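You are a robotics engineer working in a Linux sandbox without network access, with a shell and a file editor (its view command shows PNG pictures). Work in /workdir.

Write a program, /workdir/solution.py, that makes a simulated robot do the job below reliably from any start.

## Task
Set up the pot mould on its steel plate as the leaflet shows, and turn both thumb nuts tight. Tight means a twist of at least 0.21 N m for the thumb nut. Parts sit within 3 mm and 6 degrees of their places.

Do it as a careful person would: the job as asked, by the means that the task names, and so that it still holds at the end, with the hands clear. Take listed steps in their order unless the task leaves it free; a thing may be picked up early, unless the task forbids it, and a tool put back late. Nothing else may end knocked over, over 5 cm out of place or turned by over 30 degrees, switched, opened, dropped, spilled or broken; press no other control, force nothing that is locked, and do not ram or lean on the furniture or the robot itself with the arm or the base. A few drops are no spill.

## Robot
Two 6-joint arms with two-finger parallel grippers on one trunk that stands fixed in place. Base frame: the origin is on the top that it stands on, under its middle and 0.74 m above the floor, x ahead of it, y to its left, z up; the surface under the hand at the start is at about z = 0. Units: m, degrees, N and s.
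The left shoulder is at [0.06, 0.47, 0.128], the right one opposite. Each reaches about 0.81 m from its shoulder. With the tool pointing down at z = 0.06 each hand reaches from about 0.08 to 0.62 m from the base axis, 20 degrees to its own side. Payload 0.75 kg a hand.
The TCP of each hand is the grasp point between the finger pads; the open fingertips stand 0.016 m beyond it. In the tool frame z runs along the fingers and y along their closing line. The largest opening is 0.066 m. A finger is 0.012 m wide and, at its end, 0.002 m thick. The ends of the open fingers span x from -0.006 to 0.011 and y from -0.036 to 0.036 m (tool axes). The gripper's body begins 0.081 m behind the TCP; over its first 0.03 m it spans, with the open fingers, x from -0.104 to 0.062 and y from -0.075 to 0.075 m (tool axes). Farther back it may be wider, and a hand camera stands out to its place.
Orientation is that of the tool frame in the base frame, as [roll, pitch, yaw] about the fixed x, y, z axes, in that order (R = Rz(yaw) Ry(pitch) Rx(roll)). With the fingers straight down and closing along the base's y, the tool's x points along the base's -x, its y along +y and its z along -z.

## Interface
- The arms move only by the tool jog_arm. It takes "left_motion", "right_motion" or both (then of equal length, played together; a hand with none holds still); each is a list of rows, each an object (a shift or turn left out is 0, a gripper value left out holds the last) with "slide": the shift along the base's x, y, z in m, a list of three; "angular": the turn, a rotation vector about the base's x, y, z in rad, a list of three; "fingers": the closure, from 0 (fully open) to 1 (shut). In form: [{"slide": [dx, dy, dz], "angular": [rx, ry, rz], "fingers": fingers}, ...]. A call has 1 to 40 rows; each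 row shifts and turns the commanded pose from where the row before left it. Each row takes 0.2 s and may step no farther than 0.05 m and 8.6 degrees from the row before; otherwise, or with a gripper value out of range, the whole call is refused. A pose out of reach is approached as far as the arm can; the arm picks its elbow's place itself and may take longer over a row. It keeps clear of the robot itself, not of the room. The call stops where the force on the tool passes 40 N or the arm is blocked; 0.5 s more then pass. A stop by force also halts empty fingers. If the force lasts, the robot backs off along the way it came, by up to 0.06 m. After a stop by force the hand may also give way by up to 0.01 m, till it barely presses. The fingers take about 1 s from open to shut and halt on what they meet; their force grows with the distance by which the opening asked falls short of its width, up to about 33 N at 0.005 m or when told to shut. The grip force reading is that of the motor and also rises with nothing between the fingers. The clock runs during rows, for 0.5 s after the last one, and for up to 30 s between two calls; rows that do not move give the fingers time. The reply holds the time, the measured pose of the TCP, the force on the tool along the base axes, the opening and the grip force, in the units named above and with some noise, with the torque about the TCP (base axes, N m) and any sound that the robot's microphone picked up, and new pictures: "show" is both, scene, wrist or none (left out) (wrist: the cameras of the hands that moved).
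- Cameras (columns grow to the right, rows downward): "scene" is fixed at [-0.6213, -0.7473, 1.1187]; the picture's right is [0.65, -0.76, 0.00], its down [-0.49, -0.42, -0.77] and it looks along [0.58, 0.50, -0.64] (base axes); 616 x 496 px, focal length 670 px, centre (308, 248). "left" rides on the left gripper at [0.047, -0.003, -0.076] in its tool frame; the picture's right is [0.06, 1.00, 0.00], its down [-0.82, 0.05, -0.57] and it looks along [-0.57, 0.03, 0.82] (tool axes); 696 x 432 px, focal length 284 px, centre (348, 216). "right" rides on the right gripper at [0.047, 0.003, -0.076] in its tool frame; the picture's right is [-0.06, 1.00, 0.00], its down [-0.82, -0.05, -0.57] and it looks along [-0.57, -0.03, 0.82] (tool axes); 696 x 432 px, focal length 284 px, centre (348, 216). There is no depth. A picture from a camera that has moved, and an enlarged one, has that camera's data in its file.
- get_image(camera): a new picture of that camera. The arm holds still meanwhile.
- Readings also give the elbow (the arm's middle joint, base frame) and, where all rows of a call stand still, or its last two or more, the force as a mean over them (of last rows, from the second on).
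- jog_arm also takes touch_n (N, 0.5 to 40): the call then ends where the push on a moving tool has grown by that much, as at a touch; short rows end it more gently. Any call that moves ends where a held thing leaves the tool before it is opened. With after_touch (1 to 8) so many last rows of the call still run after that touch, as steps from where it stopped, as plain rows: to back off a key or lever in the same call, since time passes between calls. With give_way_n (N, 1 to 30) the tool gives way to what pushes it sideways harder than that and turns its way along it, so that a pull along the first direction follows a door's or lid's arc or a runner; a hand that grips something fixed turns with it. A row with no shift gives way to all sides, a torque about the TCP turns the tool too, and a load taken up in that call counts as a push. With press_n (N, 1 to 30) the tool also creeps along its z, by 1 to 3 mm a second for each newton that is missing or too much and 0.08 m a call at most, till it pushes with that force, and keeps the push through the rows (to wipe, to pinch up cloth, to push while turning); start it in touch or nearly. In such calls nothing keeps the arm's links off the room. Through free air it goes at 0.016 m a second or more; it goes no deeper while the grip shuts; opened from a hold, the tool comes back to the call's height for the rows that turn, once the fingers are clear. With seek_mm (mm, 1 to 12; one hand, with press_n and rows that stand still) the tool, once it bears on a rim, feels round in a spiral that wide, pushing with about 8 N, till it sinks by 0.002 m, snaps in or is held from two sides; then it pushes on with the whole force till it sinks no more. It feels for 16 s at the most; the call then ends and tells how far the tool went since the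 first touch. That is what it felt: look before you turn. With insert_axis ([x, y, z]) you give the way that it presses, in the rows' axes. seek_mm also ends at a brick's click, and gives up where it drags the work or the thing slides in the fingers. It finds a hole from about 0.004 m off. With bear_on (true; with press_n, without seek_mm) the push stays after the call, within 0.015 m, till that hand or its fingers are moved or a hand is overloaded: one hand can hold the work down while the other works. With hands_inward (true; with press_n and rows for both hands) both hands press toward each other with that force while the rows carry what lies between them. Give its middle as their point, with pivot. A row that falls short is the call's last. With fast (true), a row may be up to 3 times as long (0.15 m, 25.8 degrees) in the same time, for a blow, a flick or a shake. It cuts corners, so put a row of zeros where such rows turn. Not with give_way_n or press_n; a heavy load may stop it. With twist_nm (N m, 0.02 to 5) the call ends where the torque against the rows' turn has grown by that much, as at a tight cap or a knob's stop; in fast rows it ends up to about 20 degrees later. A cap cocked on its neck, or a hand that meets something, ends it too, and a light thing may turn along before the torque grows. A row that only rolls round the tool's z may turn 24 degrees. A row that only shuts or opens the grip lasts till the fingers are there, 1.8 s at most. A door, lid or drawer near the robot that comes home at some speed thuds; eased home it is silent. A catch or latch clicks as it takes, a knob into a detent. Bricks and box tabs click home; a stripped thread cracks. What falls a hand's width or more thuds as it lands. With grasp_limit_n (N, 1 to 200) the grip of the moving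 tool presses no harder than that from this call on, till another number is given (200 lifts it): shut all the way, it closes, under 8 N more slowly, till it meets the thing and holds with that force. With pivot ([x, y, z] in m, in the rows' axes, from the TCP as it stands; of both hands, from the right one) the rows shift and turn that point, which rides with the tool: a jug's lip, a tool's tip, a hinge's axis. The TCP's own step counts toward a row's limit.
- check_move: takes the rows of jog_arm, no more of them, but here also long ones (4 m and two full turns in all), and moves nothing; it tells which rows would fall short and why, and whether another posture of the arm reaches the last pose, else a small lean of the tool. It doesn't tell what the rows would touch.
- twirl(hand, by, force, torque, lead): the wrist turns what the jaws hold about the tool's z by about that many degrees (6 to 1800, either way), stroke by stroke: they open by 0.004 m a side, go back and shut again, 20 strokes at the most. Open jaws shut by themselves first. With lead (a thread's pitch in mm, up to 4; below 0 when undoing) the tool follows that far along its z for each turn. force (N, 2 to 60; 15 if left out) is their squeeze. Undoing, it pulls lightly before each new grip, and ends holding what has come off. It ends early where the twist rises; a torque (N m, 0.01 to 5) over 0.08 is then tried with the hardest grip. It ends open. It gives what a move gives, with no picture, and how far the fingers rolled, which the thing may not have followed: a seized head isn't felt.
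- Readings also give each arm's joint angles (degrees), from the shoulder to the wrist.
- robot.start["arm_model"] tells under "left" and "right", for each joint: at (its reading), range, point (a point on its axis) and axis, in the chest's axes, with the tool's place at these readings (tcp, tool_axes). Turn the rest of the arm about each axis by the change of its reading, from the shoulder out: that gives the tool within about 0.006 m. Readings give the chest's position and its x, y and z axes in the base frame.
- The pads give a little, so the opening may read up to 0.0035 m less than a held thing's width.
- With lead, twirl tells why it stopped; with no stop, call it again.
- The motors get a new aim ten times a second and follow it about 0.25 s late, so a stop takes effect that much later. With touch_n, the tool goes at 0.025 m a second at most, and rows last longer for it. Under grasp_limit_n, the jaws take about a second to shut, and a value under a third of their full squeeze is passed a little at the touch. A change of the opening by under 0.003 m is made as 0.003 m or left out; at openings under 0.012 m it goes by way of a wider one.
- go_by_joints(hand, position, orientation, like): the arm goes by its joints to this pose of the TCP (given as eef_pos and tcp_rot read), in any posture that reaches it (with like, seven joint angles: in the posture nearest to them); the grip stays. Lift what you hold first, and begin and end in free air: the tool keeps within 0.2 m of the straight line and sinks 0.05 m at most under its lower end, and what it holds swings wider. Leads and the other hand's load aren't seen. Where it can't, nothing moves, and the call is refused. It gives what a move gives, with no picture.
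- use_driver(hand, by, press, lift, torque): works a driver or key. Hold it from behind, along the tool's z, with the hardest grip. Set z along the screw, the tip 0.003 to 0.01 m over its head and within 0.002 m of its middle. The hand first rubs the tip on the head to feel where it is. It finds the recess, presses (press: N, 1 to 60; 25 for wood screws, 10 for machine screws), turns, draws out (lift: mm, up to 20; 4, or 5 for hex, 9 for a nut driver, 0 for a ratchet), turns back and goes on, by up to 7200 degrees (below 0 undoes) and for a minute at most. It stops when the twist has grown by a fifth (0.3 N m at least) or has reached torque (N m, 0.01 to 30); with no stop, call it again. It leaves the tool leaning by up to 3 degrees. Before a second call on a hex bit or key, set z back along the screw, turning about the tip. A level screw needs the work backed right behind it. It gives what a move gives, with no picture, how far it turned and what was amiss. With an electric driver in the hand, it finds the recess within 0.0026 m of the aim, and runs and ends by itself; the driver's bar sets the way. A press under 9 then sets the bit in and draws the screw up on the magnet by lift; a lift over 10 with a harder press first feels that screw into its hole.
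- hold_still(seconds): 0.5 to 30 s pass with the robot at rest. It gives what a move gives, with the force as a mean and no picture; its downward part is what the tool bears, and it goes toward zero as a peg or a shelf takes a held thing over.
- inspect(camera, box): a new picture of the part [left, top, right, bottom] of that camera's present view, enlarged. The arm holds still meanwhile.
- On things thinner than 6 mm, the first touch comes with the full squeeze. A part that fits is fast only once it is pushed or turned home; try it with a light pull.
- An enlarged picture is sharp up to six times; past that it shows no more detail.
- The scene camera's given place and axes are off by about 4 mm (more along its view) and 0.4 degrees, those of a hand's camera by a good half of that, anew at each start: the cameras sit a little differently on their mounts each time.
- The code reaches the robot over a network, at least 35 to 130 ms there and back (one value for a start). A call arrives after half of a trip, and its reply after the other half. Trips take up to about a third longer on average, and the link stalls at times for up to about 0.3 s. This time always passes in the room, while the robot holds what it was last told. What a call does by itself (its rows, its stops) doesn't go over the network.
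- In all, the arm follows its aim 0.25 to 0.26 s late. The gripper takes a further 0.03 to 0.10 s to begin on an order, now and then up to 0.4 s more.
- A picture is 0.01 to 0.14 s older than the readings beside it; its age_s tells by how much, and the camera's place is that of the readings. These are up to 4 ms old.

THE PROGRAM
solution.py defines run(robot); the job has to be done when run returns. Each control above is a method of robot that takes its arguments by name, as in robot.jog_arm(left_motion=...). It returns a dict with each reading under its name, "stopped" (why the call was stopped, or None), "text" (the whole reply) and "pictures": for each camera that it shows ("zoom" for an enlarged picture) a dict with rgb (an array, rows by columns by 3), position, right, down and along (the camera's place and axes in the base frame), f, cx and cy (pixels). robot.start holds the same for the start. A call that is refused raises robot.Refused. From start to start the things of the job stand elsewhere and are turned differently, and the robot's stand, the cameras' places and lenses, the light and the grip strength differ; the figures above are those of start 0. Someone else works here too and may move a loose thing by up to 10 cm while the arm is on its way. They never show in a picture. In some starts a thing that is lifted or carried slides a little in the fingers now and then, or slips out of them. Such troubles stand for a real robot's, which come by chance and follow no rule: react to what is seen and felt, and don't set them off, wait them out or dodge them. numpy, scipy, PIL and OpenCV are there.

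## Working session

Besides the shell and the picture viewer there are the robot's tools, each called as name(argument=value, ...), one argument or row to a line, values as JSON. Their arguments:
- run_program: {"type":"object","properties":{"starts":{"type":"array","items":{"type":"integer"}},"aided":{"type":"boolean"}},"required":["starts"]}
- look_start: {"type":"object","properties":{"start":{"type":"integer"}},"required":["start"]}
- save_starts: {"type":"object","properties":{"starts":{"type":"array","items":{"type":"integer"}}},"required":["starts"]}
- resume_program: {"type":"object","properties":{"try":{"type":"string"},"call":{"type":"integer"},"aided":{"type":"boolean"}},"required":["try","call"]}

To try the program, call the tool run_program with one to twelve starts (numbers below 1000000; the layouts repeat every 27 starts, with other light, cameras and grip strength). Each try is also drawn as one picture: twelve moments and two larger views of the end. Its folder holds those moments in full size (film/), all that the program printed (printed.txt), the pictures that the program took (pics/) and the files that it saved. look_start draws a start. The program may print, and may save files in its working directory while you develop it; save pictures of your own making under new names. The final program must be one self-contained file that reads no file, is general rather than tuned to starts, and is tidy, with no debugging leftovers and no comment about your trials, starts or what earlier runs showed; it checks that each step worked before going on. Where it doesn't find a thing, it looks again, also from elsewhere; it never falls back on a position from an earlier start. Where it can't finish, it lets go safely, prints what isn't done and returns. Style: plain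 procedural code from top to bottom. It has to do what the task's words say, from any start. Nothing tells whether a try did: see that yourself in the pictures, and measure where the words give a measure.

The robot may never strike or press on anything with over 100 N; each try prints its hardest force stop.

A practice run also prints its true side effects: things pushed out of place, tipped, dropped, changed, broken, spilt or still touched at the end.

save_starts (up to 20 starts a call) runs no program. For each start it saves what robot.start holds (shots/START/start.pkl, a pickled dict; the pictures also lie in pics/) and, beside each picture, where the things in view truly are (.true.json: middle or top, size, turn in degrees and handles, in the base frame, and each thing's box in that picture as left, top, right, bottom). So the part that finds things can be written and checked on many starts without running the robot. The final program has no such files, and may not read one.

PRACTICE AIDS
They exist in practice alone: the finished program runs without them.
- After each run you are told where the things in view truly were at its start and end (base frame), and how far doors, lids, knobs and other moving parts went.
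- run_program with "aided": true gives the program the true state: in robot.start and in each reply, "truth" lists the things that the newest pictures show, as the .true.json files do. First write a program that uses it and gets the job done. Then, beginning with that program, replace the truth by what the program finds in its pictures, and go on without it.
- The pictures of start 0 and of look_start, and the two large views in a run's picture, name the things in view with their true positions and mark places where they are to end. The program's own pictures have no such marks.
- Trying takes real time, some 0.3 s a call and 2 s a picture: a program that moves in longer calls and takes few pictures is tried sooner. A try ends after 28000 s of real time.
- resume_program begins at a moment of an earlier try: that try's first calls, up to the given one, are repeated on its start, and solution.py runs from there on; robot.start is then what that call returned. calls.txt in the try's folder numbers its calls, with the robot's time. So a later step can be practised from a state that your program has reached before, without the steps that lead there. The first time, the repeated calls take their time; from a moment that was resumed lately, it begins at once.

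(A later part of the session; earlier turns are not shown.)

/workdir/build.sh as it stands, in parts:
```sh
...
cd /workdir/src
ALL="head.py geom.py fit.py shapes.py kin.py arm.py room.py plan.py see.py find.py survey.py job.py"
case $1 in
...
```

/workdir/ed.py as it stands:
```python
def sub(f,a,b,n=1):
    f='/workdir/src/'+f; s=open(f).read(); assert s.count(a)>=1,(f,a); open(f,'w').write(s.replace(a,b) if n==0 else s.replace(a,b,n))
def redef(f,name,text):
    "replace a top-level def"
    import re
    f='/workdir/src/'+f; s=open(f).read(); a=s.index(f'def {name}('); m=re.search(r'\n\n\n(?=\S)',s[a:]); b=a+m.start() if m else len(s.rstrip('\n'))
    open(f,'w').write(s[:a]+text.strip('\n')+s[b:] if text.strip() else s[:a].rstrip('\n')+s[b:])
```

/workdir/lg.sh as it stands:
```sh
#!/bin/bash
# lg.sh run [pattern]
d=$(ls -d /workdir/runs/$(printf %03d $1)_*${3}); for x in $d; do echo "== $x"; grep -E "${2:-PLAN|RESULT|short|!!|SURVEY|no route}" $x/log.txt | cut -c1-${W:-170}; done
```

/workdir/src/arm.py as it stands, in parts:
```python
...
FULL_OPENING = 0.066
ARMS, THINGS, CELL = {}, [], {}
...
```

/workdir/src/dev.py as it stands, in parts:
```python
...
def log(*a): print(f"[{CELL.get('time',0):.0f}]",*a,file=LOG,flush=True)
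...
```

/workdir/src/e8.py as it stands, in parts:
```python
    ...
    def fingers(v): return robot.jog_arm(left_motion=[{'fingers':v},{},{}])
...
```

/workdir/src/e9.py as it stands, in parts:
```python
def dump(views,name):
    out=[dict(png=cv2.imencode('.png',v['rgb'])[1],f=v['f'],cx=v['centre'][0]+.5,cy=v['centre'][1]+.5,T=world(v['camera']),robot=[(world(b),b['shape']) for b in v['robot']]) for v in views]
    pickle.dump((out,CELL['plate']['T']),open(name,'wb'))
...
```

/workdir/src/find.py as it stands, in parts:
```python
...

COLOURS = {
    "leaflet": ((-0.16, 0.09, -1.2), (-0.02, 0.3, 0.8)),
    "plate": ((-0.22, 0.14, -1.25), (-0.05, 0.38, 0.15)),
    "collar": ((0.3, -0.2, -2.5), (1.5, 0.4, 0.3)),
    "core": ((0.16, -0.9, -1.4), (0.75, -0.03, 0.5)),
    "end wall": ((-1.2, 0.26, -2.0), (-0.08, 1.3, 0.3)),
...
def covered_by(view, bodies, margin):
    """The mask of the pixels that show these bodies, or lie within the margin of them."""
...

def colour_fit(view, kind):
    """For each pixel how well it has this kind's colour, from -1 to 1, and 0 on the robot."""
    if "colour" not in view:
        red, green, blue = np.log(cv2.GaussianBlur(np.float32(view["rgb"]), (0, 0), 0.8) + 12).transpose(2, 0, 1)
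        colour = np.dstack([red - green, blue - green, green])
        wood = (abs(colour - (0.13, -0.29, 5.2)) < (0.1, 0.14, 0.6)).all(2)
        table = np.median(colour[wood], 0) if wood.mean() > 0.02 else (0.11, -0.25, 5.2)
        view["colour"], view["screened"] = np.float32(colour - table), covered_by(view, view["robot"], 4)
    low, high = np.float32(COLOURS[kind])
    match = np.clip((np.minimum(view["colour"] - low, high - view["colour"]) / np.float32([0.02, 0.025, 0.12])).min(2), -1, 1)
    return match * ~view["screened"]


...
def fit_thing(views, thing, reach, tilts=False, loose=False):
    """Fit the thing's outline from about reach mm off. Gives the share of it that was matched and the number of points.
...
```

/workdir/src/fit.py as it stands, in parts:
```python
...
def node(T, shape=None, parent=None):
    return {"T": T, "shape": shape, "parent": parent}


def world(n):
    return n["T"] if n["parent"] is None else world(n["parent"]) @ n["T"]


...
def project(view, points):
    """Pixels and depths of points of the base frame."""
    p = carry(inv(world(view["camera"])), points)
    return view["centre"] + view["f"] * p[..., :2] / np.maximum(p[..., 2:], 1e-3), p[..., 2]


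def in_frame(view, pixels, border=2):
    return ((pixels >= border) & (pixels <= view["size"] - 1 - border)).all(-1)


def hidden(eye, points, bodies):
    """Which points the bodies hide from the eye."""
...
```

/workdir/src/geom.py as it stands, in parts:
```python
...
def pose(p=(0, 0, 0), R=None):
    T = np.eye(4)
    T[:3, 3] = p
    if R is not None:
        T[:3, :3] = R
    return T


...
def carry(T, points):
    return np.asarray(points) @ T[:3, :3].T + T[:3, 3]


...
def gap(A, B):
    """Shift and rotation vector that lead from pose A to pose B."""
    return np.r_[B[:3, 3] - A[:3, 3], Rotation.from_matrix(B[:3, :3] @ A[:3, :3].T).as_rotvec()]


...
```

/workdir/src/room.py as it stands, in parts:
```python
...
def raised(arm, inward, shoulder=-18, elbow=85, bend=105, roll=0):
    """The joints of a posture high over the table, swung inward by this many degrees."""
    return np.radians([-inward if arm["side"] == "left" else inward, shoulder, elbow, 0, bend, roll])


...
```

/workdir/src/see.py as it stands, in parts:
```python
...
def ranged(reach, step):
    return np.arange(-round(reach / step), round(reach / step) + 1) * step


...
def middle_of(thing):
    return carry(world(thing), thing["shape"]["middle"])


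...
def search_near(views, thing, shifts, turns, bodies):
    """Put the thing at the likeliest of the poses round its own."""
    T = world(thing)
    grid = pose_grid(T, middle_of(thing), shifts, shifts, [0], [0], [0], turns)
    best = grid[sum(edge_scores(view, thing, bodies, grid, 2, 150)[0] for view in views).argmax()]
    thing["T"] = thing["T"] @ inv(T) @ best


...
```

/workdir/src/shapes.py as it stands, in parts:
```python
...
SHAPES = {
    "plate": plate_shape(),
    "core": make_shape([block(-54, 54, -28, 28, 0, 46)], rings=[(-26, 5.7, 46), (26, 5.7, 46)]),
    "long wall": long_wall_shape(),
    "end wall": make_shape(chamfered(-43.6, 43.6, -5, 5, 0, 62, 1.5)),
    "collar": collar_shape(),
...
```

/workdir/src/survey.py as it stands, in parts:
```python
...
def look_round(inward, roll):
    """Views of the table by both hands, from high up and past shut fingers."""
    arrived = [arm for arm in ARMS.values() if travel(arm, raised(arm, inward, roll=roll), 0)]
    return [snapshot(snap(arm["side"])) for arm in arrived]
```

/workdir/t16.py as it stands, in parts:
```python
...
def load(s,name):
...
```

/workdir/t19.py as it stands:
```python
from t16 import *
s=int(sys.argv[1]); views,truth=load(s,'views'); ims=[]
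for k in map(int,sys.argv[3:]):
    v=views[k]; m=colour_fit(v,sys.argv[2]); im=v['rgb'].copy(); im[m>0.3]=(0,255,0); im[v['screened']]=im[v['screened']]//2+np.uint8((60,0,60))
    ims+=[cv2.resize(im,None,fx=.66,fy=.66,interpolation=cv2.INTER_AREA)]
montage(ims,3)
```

run_program(
  starts=[0,1,2,12,14,16,17,20,22],
  aided=true,
)

```text
start 0: the program ran to its end; ended at 108 s after 52 calls; force stops 0; side effects: none; picture: runs/021_start0/film.png
truly, at the start (base frame, m): mould plate middle [0.348, -0.043, 0.051], turned -93.0 degrees; mould core middle [0.191, -0.24, 0.023], turned -156.0 degrees; long wall middle [0.361, 0.443, 0.031], turned -18.0 degrees; end wall middle [0.329, 0.305, 0.031], turned -76.0 degrees; long wall middle [0.287, 0.311, 0.031], turned -90.0 degrees; end wall middle [0.445, 0.169, 0.031], turned -113.0 degrees; collar middle [0.541, -0.324, 0.006], turned -112.0 degrees; clamp bar middle [0.239, 0.263, 0.007], turned 86.0 degrees; drain pin middle [0.231, 0.054, 0.03], turned 130.0 degrees; drain pin middle [0.026, 0.189, 0.03], turned 117.0 degrees; thumb nut middle [0.381, 0.22, 0.009], turned -89.0 degrees; thumb nut middle [0.514, -0.043, 0.009], turned -148.0 degrees; pin holder middle [0.418, 0.305, 0.011], turned -90.0 degrees; leaflet middle [0.597, 0.268, 0.133], turned -91.0 degrees
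truly, at the end (base frame, m): mould plate middle [0.348, -0.043, 0.051], turned -93.0 degrees; mould core middle [0.191, -0.24, 0.023], turned -156.0 degrees; long wall middle [0.361, 0.443, 0.031], turned -18.0 degrees; end wall middle [0.329, 0.305, 0.031], turned -76.0 degrees; long wall middle [0.287, 0.311, 0.031], turned -90.0 degrees; end wall middle [0.445, 0.169, 0.031], turned -113.0 degrees; collar middle [0.541, -0.324, 0.006], turned -112.0 degrees; clamp bar middle [0.239, 0.263, 0.007], turned 86.0 degrees; drain pin middle [0.231, 0.054, 0.03], turned 130.0 degrees; drain pin middle [0.026, 0.189, 0.03], turned 117.0 degrees; thumb nut middle [0.381, 0.22, 0.009], turned -89.0 degrees; thumb nut middle [0.514, -0.043, 0.009], turned -148.0 degrees

start 1: the program ran to its end; ended at 111 s after 52 calls; force stops 0; side effects: none; picture: runs/021_start1/film.png
truly, at the start (base frame, m): mould plate middle [0.39, -0.051, 0.051], turned 94.0 degrees; mould core middle [0.098, -0.195, 0.023], turned 113.0 degrees; long wall middle [0.232, 0.206, 0.031], turned 95.0 degrees; end wall middle [0.338, 0.337, 0.031], turned -120.0 degrees; long wall middle [0.216, 0.018, 0.031], turned -95.0 degrees; end wall middle [0.29, 0.199, 0.031], turned -99.0 degrees; collar middle [0.401, -0.305, 0.006], turned -3.0 degrees; clamp bar middle [0.162, 0.054, 0.007], turned 95.0 degrees; drain pin middle [0.448, 0.183, 0.03], turned 77.0 degrees; drain pin middle [0.177, 0.292, 0.03], turned 164.0 degrees; thumb nut middle [0.316, 0.426, 0.009], turned 34.0 degrees; thumb nut middle [0.243, -0.193, 0.009], turned 52.0 degrees; pin holder middle [0.418, 0.305, 0.011], turned -90.0 degrees; leaflet middle [0.594, 0.25, 0.133], turned -90.0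 degrees
truly, at the end (base frame, m): mould plate middle [0.39, -0.051, 0.051], turned 94.0 degrees; mould core middle [0.098, -0.195, 0.023], turned 113.0 degrees; long wall middle [0.232, 0.206, 0.031], turned 95.0 degrees; end wall middle [0.338, 0.337, 0.031], turned -120.0 degrees; long wall middle [0.216, 0.018, 0.031], turned -95.0 degrees; end wall middle [0.29, 0.199, 0.031], turned -99.0 degrees; collar middle [0.401, -0.305, 0.006], turned -3.0 degrees; clamp bar middle [0.162, 0.054, 0.007], turned 95.0 degrees; drain pin middle [0.448, 0.183, 0.03], turned 77.0 degrees; drain pin middle [0.177, 0.292, 0.03], turned 164.0 degrees; thumb nut middle [0.316, 0.426, 0.009], turned 34.0 degrees; thumb nut middle [0.243, -0.193, 0.009], turned 52.0 degrees

start 2: the program ran to its end; ended at 109 s after 52 calls; force stops 0; side effects: none; picture: runs/021_start2/film.png
truly, at the start (base frame, m): mould plate middle [0.301, -0.048, 0.051], turned -12.0 degrees; mould core middle [0.016, -0.145, 0.023], turned -101.0 degrees; long wall middle [0.128, 0.236, 0.031], turned -86.0 degrees; end wall middle [0.25, 0.327, 0.031], turned -113.0 degrees; long wall middle [0.188, 0.285, 0.031], turned -94.0 degrees; end wall middle [0.307, 0.17, 0.031], turned -65.0 degrees; collar middle [0.342, -0.278, 0.006], turned 0.0 degrees; clamp bar middle [0.094, 0.001, 0.007], turned -91.0 degrees; drain pin middle [0.282, 0.449, 0.03], turned 83.0 degrees; drain pin middle [0.076, 0.258, 0.03], turned -101.0 degrees; thumb nut middle [0.152, 0.103, 0.009], turned -162.0 degrees; thumb nut middle [-0.048, 0.211, 0.009], turned 172.0 degrees; leaflet middle [0.467, 0.372, 0.133], turned -94.0 degrees; pin holder middle [0.318, 0.355, 0.011], turned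 -90.0 degrees
truly, at the end (base frame, m): mould plate middle [0.301, -0.048, 0.051], turned -12.0 degrees; mould core middle [0.016, -0.145, 0.023], turned -101.0 degrees; long wall middle [0.128, 0.236, 0.031], turned -86.0 degrees; end wall middle [0.25, 0.327, 0.031], turned -113.0 degrees; long wall middle [0.188, 0.285, 0.031], turned -94.0 degrees; end wall middle [0.307, 0.17, 0.031], turned -65.0 degrees; collar middle [0.342, -0.278, 0.006], turned 0.0 degrees; clamp bar middle [0.094, 0.001, 0.007], turned -91.0 degrees; drain pin middle [0.282, 0.449, 0.03], turned 83.0 degrees; drain pin middle [0.076, 0.258, 0.03], turned -101.0 degrees; thumb nut middle [0.152, 0.103, 0.009], turned -162.0 degrees; thumb nut middle [-0.048, 0.211, 0.009], turned 172.0 degrees; pin holder middle [0.318, 0.355, 0.011], turned -90.0 degrees

start 12: the program ran to its end; ended at 108 s after 52 calls; force stops 0; side effects: none; picture: runs/021_start12/film.png
truly, at the start (base frame, m): mould plate middle [0.396, -0.082, 0.051], turned 1.0 degrees; mould core middle [0.029, -0.233, 0.023], turned -18.0 degrees; long wall middle [0.06, 0.348, 0.031], turned -172.0 degrees; end wall middle [0.236, 0.323, 0.031], turned -97.0 degrees; long wall middle [0.196, 0.229, 0.031], turned 90.0 degrees; end wall middle [0.33, 0.061, 0.031], turned -102.0 degrees; collar middle [0.424, -0.324, 0.006], turned 18.0 degrees; clamp bar middle [0.105, -0.018, 0.007], turned -87.0 degrees; drain pin middle [-0.045, 0.238, 0.03], turned 15.0 degrees; drain pin middle [0.252, 0.062, 0.03], turned -134.0 degrees; thumb nut middle [0.143, 0.146, 0.009], turned -85.0 degrees; thumb nut middle [0.189, -0.192, 0.009], turned -118.0 degrees; pin holder middle [0.318,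 0.305, 0.011], turned -90.0 degrees; leaflet middle [0.476, 0.308, 0.133], turned -91.0 degrees
truly, at the end (base frame, m): mould plate middle [0.396, -0.082, 0.051], turned 1.0 degrees; mould core middle [0.029, -0.233, 0.023], turned -18.0 degrees; long wall middle [0.06, 0.348, 0.031], turned -172.0 degrees; end wall middle [0.236, 0.323, 0.031], turned -97.0 degrees; long wall middle [0.196, 0.229, 0.031], turned 90.0 degrees; end wall middle [0.33, 0.061, 0.031], turned -102.0 degrees; collar middle [0.424, -0.324, 0.006], turned 18.0 degrees; clamp bar middle [0.105, -0.018, 0.007], turned -87.0 degrees; drain pin middle [-0.045, 0.238, 0.03], turned 15.0 degrees; drain pin middle [0.252, 0.062, 0.03], turned -134.0 degrees; thumb nut middle [0.143, 0.146, 0.009], turned -85.0 degrees; thumb nut middle [0.189, -0.192, 0.009], turned -118.0 degrees; pin holder middle [0.318, 0.305, 0.011], turned -90.0 degrees

start 14: the program ran to its end; ended at 105 s after 52 calls; force stops 0; side effects: none; picture: runs/021_start14/film.png
truly, at the start (base frame, m): mould plate middle [0.411, -0.045, 0.051], turned -85.0 degrees; mould core middle [0.14, -0.093, 0.023], turned 131.0 degrees; long wall middle [0.084, 0.102, 0.031], turned 12.0 degrees; end wall middle [0.324, 0.241, 0.031], turned -124.0 degrees; long wall middle [0.229, 0.325, 0.031], turned -4.0 degrees; end wall middle [0.398, 0.162, 0.031], turned -124.0 degrees; collar middle [0.582, -0.301, 0.006], turned 98.0 degrees; clamp bar middle [0.283, -0.003, 0.007], turned -87.0 degrees; drain pin middle [0.127, 0.242, 0.03], turned 48.0 degrees; drain pin middle [0.228, 0.379, 0.03], turned -178.0 degrees; thumb nut middle [0.21, 0.43, 0.009], turned -130.0 degrees; thumb nut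 middle [0.404, 0.385, 0.009], turned 77.0 degrees; pin holder middle [0.468, 0.355, 0.011], turned -90.0 degrees; leaflet middle [0.64, 0.336, 0.133], turned -91.0 degrees
truly, at the end (base frame, m): mould plate middle [0.411, -0.045, 0.051], turned -85.0 degrees; mould core middle [0.14, -0.093, 0.023], turned 131.0 degrees; long wall middle [0.084, 0.102, 0.031], turned 12.0 degrees; end wall middle [0.324, 0.241, 0.031], turned -124.0 degrees; long wall middle [0.229, 0.325, 0.031], turned -4.0 degrees; end wall middle [0.398, 0.162, 0.031], turned -124.0 degrees; collar middle [0.582, -0.301, 0.006], turned 98.0 degrees; clamp bar middle [0.283, -0.003, 0.007], turned -87.0 degrees; drain pin middle [0.127, 0.242, 0.03], turned 48.0 degrees; drain pin middle [0.228, 0.379, 0.03], turned -178.0 degrees; thumb nut middle [0.21, 0.43, 0.009], turned -130.0 degrees; thumb nut middle [0.404, 0.385, 0.009], turned 77.0 degrees

start 16: the program ran to its end; ended at 113 s after 52 calls; force stops 0; side effects: none; picture: runs/021_start16/film.png
truly, at the start (base frame, m): mould plate middle [0.182, -0.065, 0.051], turned -93.0 degrees; mould core middle [0.046, -0.282, 0.023], turned -90.0 degrees; long wall middle [-0.106, 0.24, 0.031], turned 110.0 degrees; end wall middle [0.084, 0.262, 0.031], turned -87.0 degrees; long wall middle [0.048, 0.192, 0.031], turned 94.0 degrees; end wall middle [0.229, 0.147, 0.031], turned -92.0 degrees; collar middle [0.296, -0.339, 0.006], turned 48.0 degrees; clamp bar middle [-0.128, -0.27, 0.007], turned 113.0 degrees; drain pin middle [0.002, 0.309, 0.03], turned 101.0 degrees; drain pin middle [0.168, 0.353, 0.03], turned 135.0 degrees; thumb nut middle [0.317, 0.051, 0.009], turned 136.0 degrees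; thumb nut middle [0.325, -0.054, 0.009], turned 51.0 degrees; leaflet middle [0.365, 0.309, 0.133], turned -94.0 degrees; pin holder middle [0.218, 0.305, 0.011], turned -90.0 degrees
truly, at the end (base frame, m): mould plate middle [0.182, -0.065, 0.051], turned -93.0 degrees; mould core middle [0.046, -0.282, 0.023], turned -90.0 degrees; long wall middle [-0.106, 0.24, 0.031], turned 110.0 degrees; end wall middle [0.084, 0.262, 0.031], turned -87.0 degrees; long wall middle [0.048, 0.192, 0.031], turned 94.0 degrees; end wall middle [0.229, 0.147, 0.031], turned -92.0 degrees; collar middle [0.296, -0.339, 0.006], turned 48.0 degrees; clamp bar middle [-0.128, -0.27, 0.007], turned 113.0 degrees; drain pin middle [0.002, 0.309, 0.03], turned 101.0 degrees; drain pin middle [0.168, 0.353, 0.03], turned 135.0 degrees; thumb nut middle [0.317, 0.051, 0.009], turned 136.0 degrees; thumb nut middle [0.325, -0.054, 0.009], turned 51.0 degrees; pin holder middle [0.218, 0.305, 0.011], turned -90.0 degrees; leaflet middle [0.365, 0.309, 0.133], turned -94.0 degrees

start 17: the program ran to its end; ended at 108 s after 52 calls; force stops 0; side effects: none; picture: runs/021_start17/film.png
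truly, at the start (base frame, m): mould plate middle [0.243, -0.007, 0.051], turned 86.0 degrees; mould core middle [0.232, -0.244, 0.023], turned -116.0 degrees; long wall middle [0.048, 0.29, 0.031], turned 164.0 degrees; end wall middle [0.157, 0.247, 0.031], turned -105.0 degrees; long wall middle [0.241, 0.271, 0.031], turned -87.0 degrees; end wall middle [0.297, 0.263, 0.031], turned -113.0 degrees; collar middle [0.451, -0.287, 0.006], turned 54.0 degrees; clamp bar middle [0.035, -0.198, 0.007], turned -83.0 degrees; drain pin middle [0.359, 0.129, 0.03], turned -160.0 degrees; drain pin middle [0.372, 0.234, 0.03], turned 21.0 degrees; thumb nut middle [0.189, 0.412, 0.009], turned 164.0 degrees; thumb nut middle [0.484, 0.005, 0.009], turned -152.0 degrees; leaflet middle [0.54, 0.276, 0.133], turned -92.0 degrees; pin holder middle [0.368, 0.355, 0.011], turned -90.0 degrees
truly, at the end (base frame, m): mould plate middle [0.243, -0.007, 0.051], turned 86.0 degrees; mould core middle [0.232, -0.244, 0.023], turned -116.0 degrees; long wall middle [0.048, 0.29, 0.031], turned 164.0 degrees; end wall middle [0.157, 0.247, 0.031], turned -105.0 degrees; long wall middle [0.241, 0.271, 0.031], turned -87.0 degrees; end wall middle [0.297, 0.263, 0.031], turned -113.0 degrees; collar middle [0.451, -0.287, 0.006], turned 54.0 degrees; clamp bar middle [0.035, -0.198, 0.007], turned -83.0 degrees; drain pin middle [0.359, 0.129, 0.03], turned -160.0 degrees; drain pin middle [0.372, 0.234, 0.03], turned 21.0 degrees; thumb nut middle [0.189, 0.412, 0.009], turned 164.0 degrees; thumb nut middle [0.484, 0.005, 0.009], turned -152.0 degrees

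start 20: the program ran to its end; ended at 111 s after 52 calls; force stops 0; side effects: none; picture: runs/021_start20/film.png
truly, at the start (base frame, m): mould plate middle [0.478, -0.096, 0.051], turned 3.0 degrees; mould core middle [0.094, -0.182, 0.023], turned 87.0 degrees; long wall middle [0.216, 0.22, 0.031], turned -90.0 degrees; end wall middle [0.366, 0.214, 0.031], turned -92.0 degrees; long wall middle [0.121, 0.136, 0.031], turned -78.0 degrees; end wall middle [0.416, 0.072, 0.031], turned -122.0 degrees; collar middle [0.384, -0.371, 0.006], turned -34.0 degrees; clamp bar middle [0.212, 0.004, 0.007], turned -85.0 degrees; drain pin middle [0.416, 0.21, 0.03], turned 137.0 degrees; drain pin middle [0.219, 0.346, 0.03], turned -147.0 degrees; thumb nut middle [0.309, 0.031, 0.009], turned -113.0 degrees; thumb nut middle [0.295, 0.159, 0.009], turned 8.0 degrees; pin holder middle [0.418, 0.305, 0.011], turned -90.0 degrees; leaflet middle [0.595, 0.25, 0.133], turned -92.0 degrees
truly, at the end (base frame, m): mould plate middle [0.478, -0.096, 0.051], turned 3.0 degrees; mould core middle [0.094, -0.182, 0.023], turned 87.0 degrees; long wall middle [0.216, 0.22, 0.031], turned -90.0 degrees; end wall middle [0.366, 0.214, 0.031], turned -92.0 degrees; long wall middle [0.121, 0.136, 0.031], turned -78.0 degrees; end wall middle [0.416, 0.072, 0.031], turned -122.0 degrees; collar middle [0.384, -0.371, 0.006], turned -34.0 degrees; clamp bar middle [0.212, 0.004, 0.007], turned -85.0 degrees; drain pin middle [0.416, 0.21, 0.03], turned 137.0 degrees; drain pin middle [0.219, 0.346, 0.03], turned -147.0 degrees; thumb nut middle [0.309, 0.031, 0.009], turned -113.0 degrees; thumb nut middle [0.295, 0.159, 0.009], turned 8.0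 degrees

start 22: the program ran to its end; ended at 105 s after 52 calls; force stops 0; side effects: none; picture: runs/021_start22/film.png
truly, at the start (base frame, m): mould plate middle [0.28, -0.019, 0.051], turned -87.0 degrees; mould core middle [0.058, -0.196, 0.023], turned 59.0 degrees; long wall middle [0.309, 0.297, 0.031], turned 91.0 degrees; end wall middle [0.243, 0.298, 0.031], turned -103.0 degrees; long wall middle [0.078, 0.305, 0.031], turned -19.0 degrees; end wall middle [0.201, 0.187, 0.031], turned -97.0 degrees; collar middle [0.408, -0.274, 0.006], turned -96.0 degrees; clamp bar middle [0.118, 0.0, 0.007], turned -71.0 degrees; drain pin middle [0.066, 0.225, 0.03], turned 98.0 degrees; drain pin middle [0.415, 0.339, 0.03], turned 154.0 degrees; thumb nut middle [0.346, 0.158, 0.009], turned -24.0 degrees; thumb nut middle [0.464, -0.087, 0.009], turned 49.0 degrees; pin holder middle [0.368, 0.355, 0.011], turned -90.0 degrees; leaflet middle [0.544, 0.3, 0.133], turned -90.0 degrees
truly, at the end (base frame, m): mould plate middle [0.28, -0.019, 0.051], turned -87.0 degrees; mould core middle [0.058, -0.196, 0.023], turned 59.0 degrees; long wall middle [0.309, 0.297, 0.031], turned 91.0 degrees; end wall middle [0.243, 0.298, 0.031], turned -103.0 degrees; long wall middle [0.078, 0.305, 0.031], turned -19.0 degrees; end wall middle [0.201, 0.187, 0.031], turned -97.0 degrees; collar middle [0.408, -0.274, 0.006], turned -96.0 degrees; clamp bar middle [0.118, 0.0, 0.007], turned -71.0 degrees; drain pin middle [0.066, 0.225, 0.03], turned 98.0 degrees; drain pin middle [0.415, 0.339, 0.03], turned 154.0 degrees; thumb nut middle [0.346, 0.158, 0.009], turned -24.0 degrees; thumb nut middle [0.464, -0.087, 0.009], turned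 49.0 degrees
```

```bash
cd /workdir && W=130 ./lg.sh 21 "\] leaflet|scene|!!|route|FAIL|END"; rm -f v/a.png; python3 t19.py 1 "long wall" 0 1 2 3 4 5 6 7 8 9 10 11
```

```text
== /workdir/runs/021_start0
[74] scene  -0.2   4.4  -2.7 / -0.4  -0.2  -0.1 [0.94 0.64] [424. 182.]
k13 [108] leaflet 598.6 270.3   0.0 / -0.0   0.1 -91.4
[108] END real 65 cpu 13
== /workdir/runs/021_start1
[75] scene -13.2  -0.0  -5.2 /  0.3  -0.0  -0.0 [0.92 0.78] [479. 136.]
k13 [111] leaflet 586.7 254.2   0.0 / -0.1   0.0 -89.7
[111] END real 59 cpu 11
== /workdir/runs/021_start12
[74] scene   4.7   3.3  -1.4 / -0.2   0.1   0.2 [0.91 0.61] [431. 196.]
k13 [108] leaflet 482.7 306.4   0.0 / -0.0   0.1 -90.3
[108] END real 66 cpu 12
== /workdir/runs/021_start14
[71] scene  -3.2   5.5   2.3 /  0.1  -0.6   0.7 [0.88 0.71] [213. 134.]
k13 [105] leaflet 636.7 340.2   0.0 / -0.0   0.0 -91.3
[105] END real 67 cpu 11
== /workdir/runs/021_start16
[77] scene  -7.4  10.5 -11.9 /  0.9   0.9   1.1 [0.   0.28] [  0. 148.]
k13 [112] leaflet 375.5 303.0   0.0 / -0.0   0.1 -94.1
[112] END real 64 cpu 11
== /workdir/runs/021_start17
[73] scene  -6.8   0.5   4.9 /  0.2  -0.1  -0.1 [0.95 0.68] [396. 108.]
k13 [108] leaflet 539.5 276.2   0.0 / -0.1   0.1 -92.0
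[108] END real 61 cpu 11
== /workdir/runs/021_start2
[74] scene  -0.2   7.5  -8.6 /  0.0  -0.3   0.2 [0.85 0.52] [407. 119.]
k13 [109] leaflet 472.6 373.6   0.0 / -0.0   0.0 -93.2
[109] END real 68 cpu 11
== /workdir/runs/021_start20
[77] scene  -4.9   3.6  -9.6 / -0.8  -0.6  -0.4 [0.85 0.75] [440. 246.]
k13 [111] leaflet 597.8 243.0   0.1 / -0.1   0.0 -92.1
[111] END real 67 cpu 12
== /workdir/runs/021_start22
[71] scene  -0.6   2.1  -0.6 / -0.0   0.6   0.2 [0.91 0.75] [272.  79.]
k13 [105] leaflet 544.4 303.4   0.0 / -0.1   0.0 -90.6
[105] END real 63 cpu 11
```

View /workdir/v/a.png

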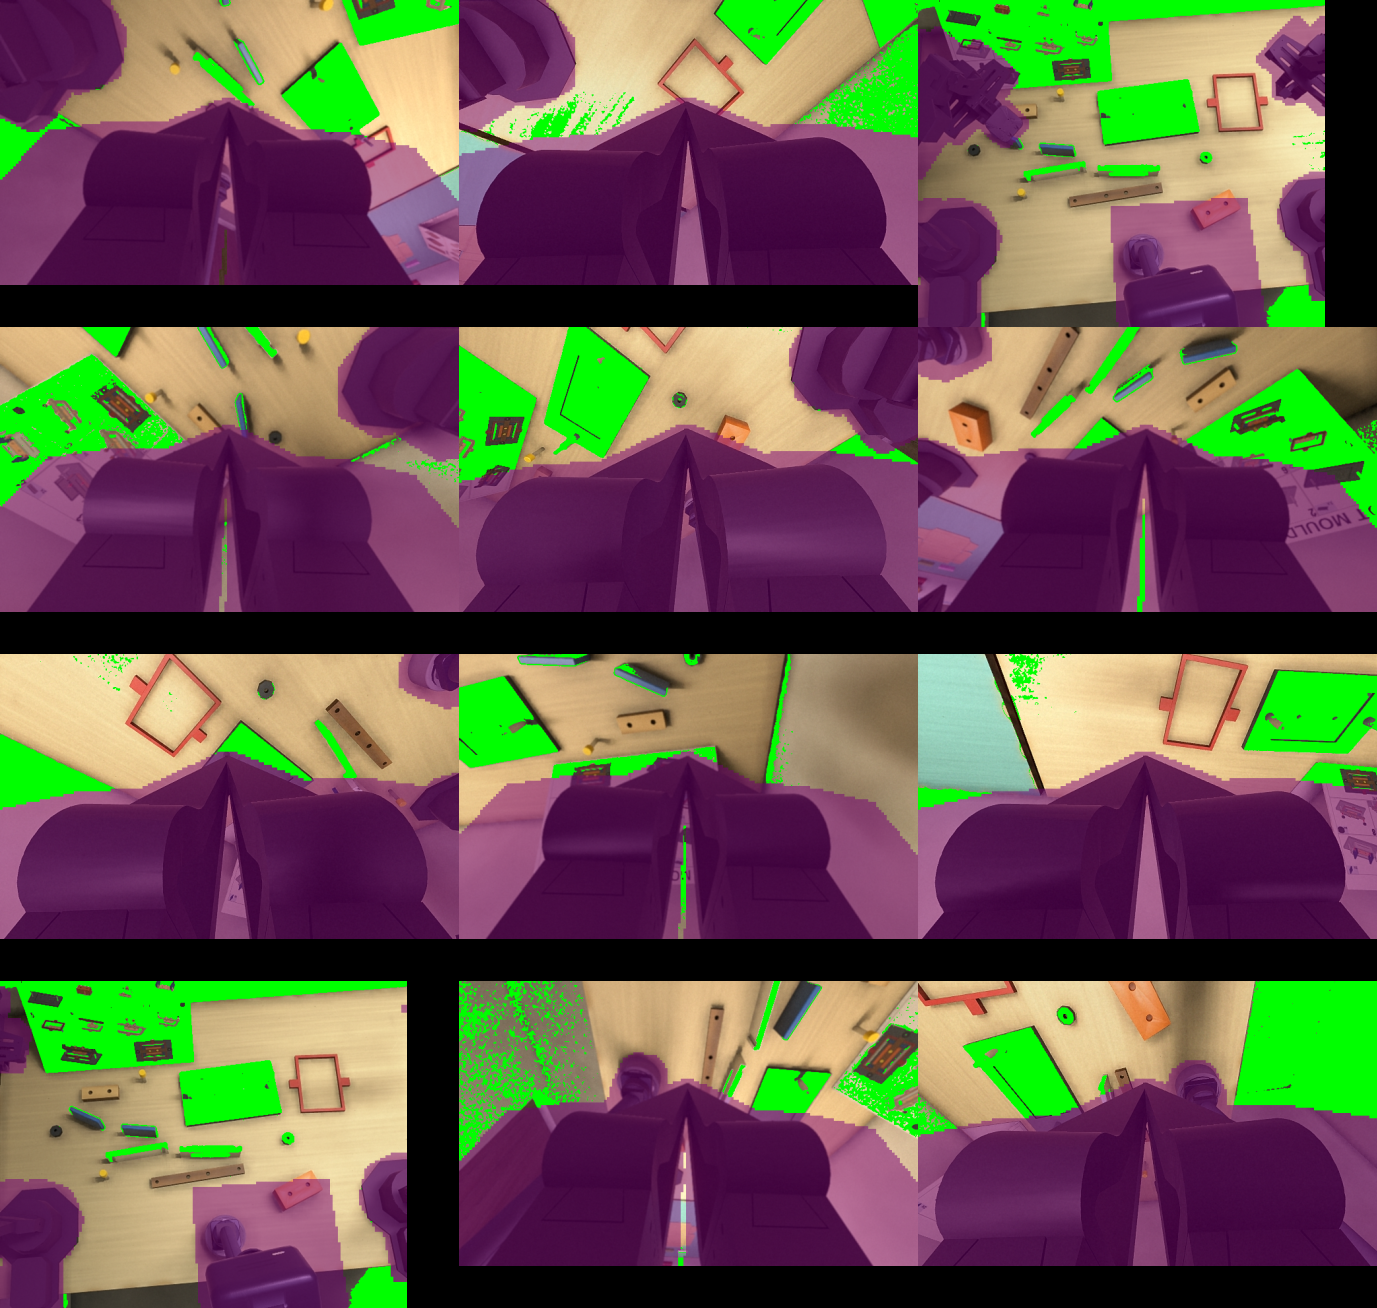

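```bash
cd /workdir && python3 - <<'E'
from ed import *
redef('find.py','colour_fit','''
def colours_in(view):
    """Each pixel's colour, in thousandths, against that of the table nearby; black where there is no table near."""
    if "colours" not in view:
        red, green, blue = cv2.split(np.log(cv2.GaussianBlur(np.float32(view["rgb"]), (0, 0), 0.8) + 12))
        colour, view["screened"] = cv2.merge([red - green, blue - green, green]), covered_by(view, view["robot"], 4)
        small, table = colour[::4, ::4], np.float32([0.13, -0.3, 5.1])
        for tolerance, blur in (((0.11, 0.15, 0.9), 60), ((0.05, 0.09, 0.6), 20), ((0.035, 0.06, 0.3), 9)):
            wood = np.float32((abs(small - table) < tolerance).all(2) & ~view["screened"][::4, ::4])[..., None]
            share = cv2.GaussianBlur(wood, (0, 0), blur)[..., None]
            table = (cv2.GaussianBlur(small * wood, (0, 0), blur) + 0.01 * table) / (share + 0.01)
        colour -= cv2.resize(np.float32(table + (share < 0.04) * (0, 0, 9)), tuple(view["size"]))
        view["colours"] = np.int16(1000 * colour)
    return view["colours"]


def has_colour(view, kind):
    low, high = (tuple(int(1000 * value) for value in corner) for corner in COLOURS[kind])
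    return (cv2.inRange(colours_in(view), low, high) > 0) & ~view["screened"]


def colour_fit(view, kind):
    """For each pixel 1 if it has this kind's colour, -1 if it has the table's, and else a little under 0."""
    own, table = has_colour(view, kind), has_colour(view, "table")
    return np.float32(1.15) * own - np.float32(0.85) * (table & ~own) - np.float32(0.15) * ~view["screened"]
''')
sub('find.py','COLOURS = {\n','COLOURS = {\n    "table": ((-0.03, -0.05, -0.15), (0.03, 0.05, 0.15)),\n')
sub('survey.py','''from high up and past shut fingers."""''','''from high up."""''')
sub('survey.py','raised(arm, inward, roll=roll), 0)','raised(arm, inward, roll=roll), FULL_OPENING)')
E
cat > t20.py <<'E'
from t16 import *
dv.log=lambda *a:None
D={}
for s in S:
    views,truth=load(s,'views'); off=min((gap(T,THINGS[0]['T'])[:3] for k,T in truth if k=='plate'),key=np.linalg.norm)
    THINGS[:]=[dict(node(pose(off)@T,SHAPES[k]),kind=k) for k,T in truth]; T0=[t['T'] for t in THINGS]
    for v in views[:3]+views[3::2]:
        C=colours_in(v); eye=world(v['camera'])[:3,3]
        for t,T in zip(THINGS,T0):
            t['T']=T
            if not in_frame(v,project(v,middle_of(t))[0]): continue
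            if t['kind']=='nut': search_near([v],t,ranged(8,2),ranged(21,7),[])
            share,count=fit_thing([v],t,10)
            if share>.55 and count>15:
                sh=t['shape']; p=carry(t['T'],sh['skin']); n=sh['faces']@t['T'][:3,:3].T; n/=np.linalg.norm(n,axis=1,keepdims=True); u=project(v,p)[0]
                if t['kind']=='leaflet': continue
                ok=in_frame(v,u)&~hidden(eye,p+n*3e-4,THINGS+v['robot'])&((n*(eye-p)).sum(1)/np.linalg.norm(eye-p,axis=1)>.3)
                for nm,m in(('top',n[:,2]>.9),('side',n[:,2]<.1)):
                    if (ok&m).sum()>=3: uu=np.round(u[ok&m]).astype(int); D.setdefault((t['kind'],nm),[]).append(np.median(C[uu[:,1],uu[:,0]],0)/1000)
            t['T']=T
np.set_printoptions(precision=2,suppress=True,linewidth=200)
for k in sorted(D): a=np.array(D[k]); print(k,len(a),*np.percentile(a,[2,10,50,90,98],axis=0).T)
pickle.dump(D,open('cols3.pkl','wb'))
E
python3 t20.py
```

```text
('bar', 'side') 22 [0.15 0.17 0.22 0.25 0.27] [-0.24 -0.23 -0.18 -0.12 -0.11] [-1.34 -1.21 -1.08 -0.91 -0.86]
('bar', 'top') 72 [0.12 0.12 0.15 0.19 0.21] [-0.16 -0.09 -0.03  0.02  0.03] [-0.89 -0.61 -0.53 -0.43 -0.41]
('collar', 'side') 67 [0.27 0.4  0.56 0.69 0.75] [-0.12 -0.07 -0.02  0.01  0.05] [-1.54 -1.46 -1.2  -0.91 -0.85]
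('collar', 'top') 66 [0.4  0.48 0.55 0.63 0.69] [0.04 0.04 0.1  0.14 0.15] [-0.84 -0.81 -0.72 -0.59 -0.52]
('core', 'side') 38 [0.43 0.45 0.49 0.53 0.54] [-0.48 -0.47 -0.43 -0.35 -0.32] [-1.15 -1.09 -0.94 -0.75 -0.68]
('core', 'top') 49 [0.14 0.22 0.32 0.41 0.42] [-0.42 -0.36 -0.25 -0.17 -0.15] [-0.42 -0.26 -0.21 -0.18 -0.09]
('end wall', 'side') 105 [-0.46 -0.42 -0.24 -0.16 -0.09] [0.18 0.3  0.46 0.62 0.65] [-1.08 -1.02 -0.79 -0.61 -0.53]
('end wall', 'top') 139 [-0.58 -0.49 -0.39 -0.28 -0.22] [0.43 0.48 0.6  0.67 0.7 ] [-0.51 -0.42 -0.32 -0.15 -0.08]
('holder', 'side') 54 [0.11 0.11 0.13 0.15 0.21] [-0.34 -0.21 -0.17 -0.14 -0.14] [-0.91 -0.88 -0.7  -0.46 -0.37]
('holder', 'top') 66 [0.07 0.07 0.07 0.08 0.13] [-0.23 -0.12 -0.12 -0.1  -0.1 ] [-0.08 -0.03  0.01  0.05  0.07]
('long wall', 'side') 52 [-0.08 -0.07 -0.05 -0.01  0.03] [-0.05  0.01  0.11  0.15  0.17] [-8.81 -0.34 -0.12  0.1   0.15]
('long wall', 'top') 39 [-0.1  -0.09 -0.08 -0.05  0.01] [-0.01  0.11  0.16  0.18  0.19] [-0.07  0.11  0.21  0.29  0.32]
('nut', 'side') 123 [-0.04 -0.03 -0.01  0.02  0.08] [-0.18 -0.01  0.03  0.09  0.12] [-1.51 -1.32 -1.17 -0.91 -0.7 ]
('nut', 'top') 134 [-0.12 -0.12 -0.1  -0.07 -0.01] [0.03 0.16 0.22 0.25 0.25] [-1.08 -1.03 -0.91 -0.57 -0.39]
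('pin', 'side') 88 [0.05 0.08 0.1  0.15 0.16] [-1.04 -0.95 -0.77 -0.62 -0.41] [-2.9  -0.52 -0.11  0.03  0.06]
('pin', 'top') 91 [-0.03  0.01  0.06  0.07  0.08] [-0.97 -0.91 -0.75 -0.54 -0.24] [-2.01  0.08  0.15  0.24  0.29]
('plate', 'side') 41 [-0.11 -0.09 -0.05 -0.01  0.01] [0.01 0.03 0.12 0.21 0.24] [-1.38 -1.32 -0.97 -0.77 -0.68]
('plate', 'top') 98 [-0.14 -0.13 -0.12 -0.11 -0.11] [0.23 0.24 0.25 0.26 0.27] [-0.46 -0.44 -0.39 -0.33 -0.28]
```

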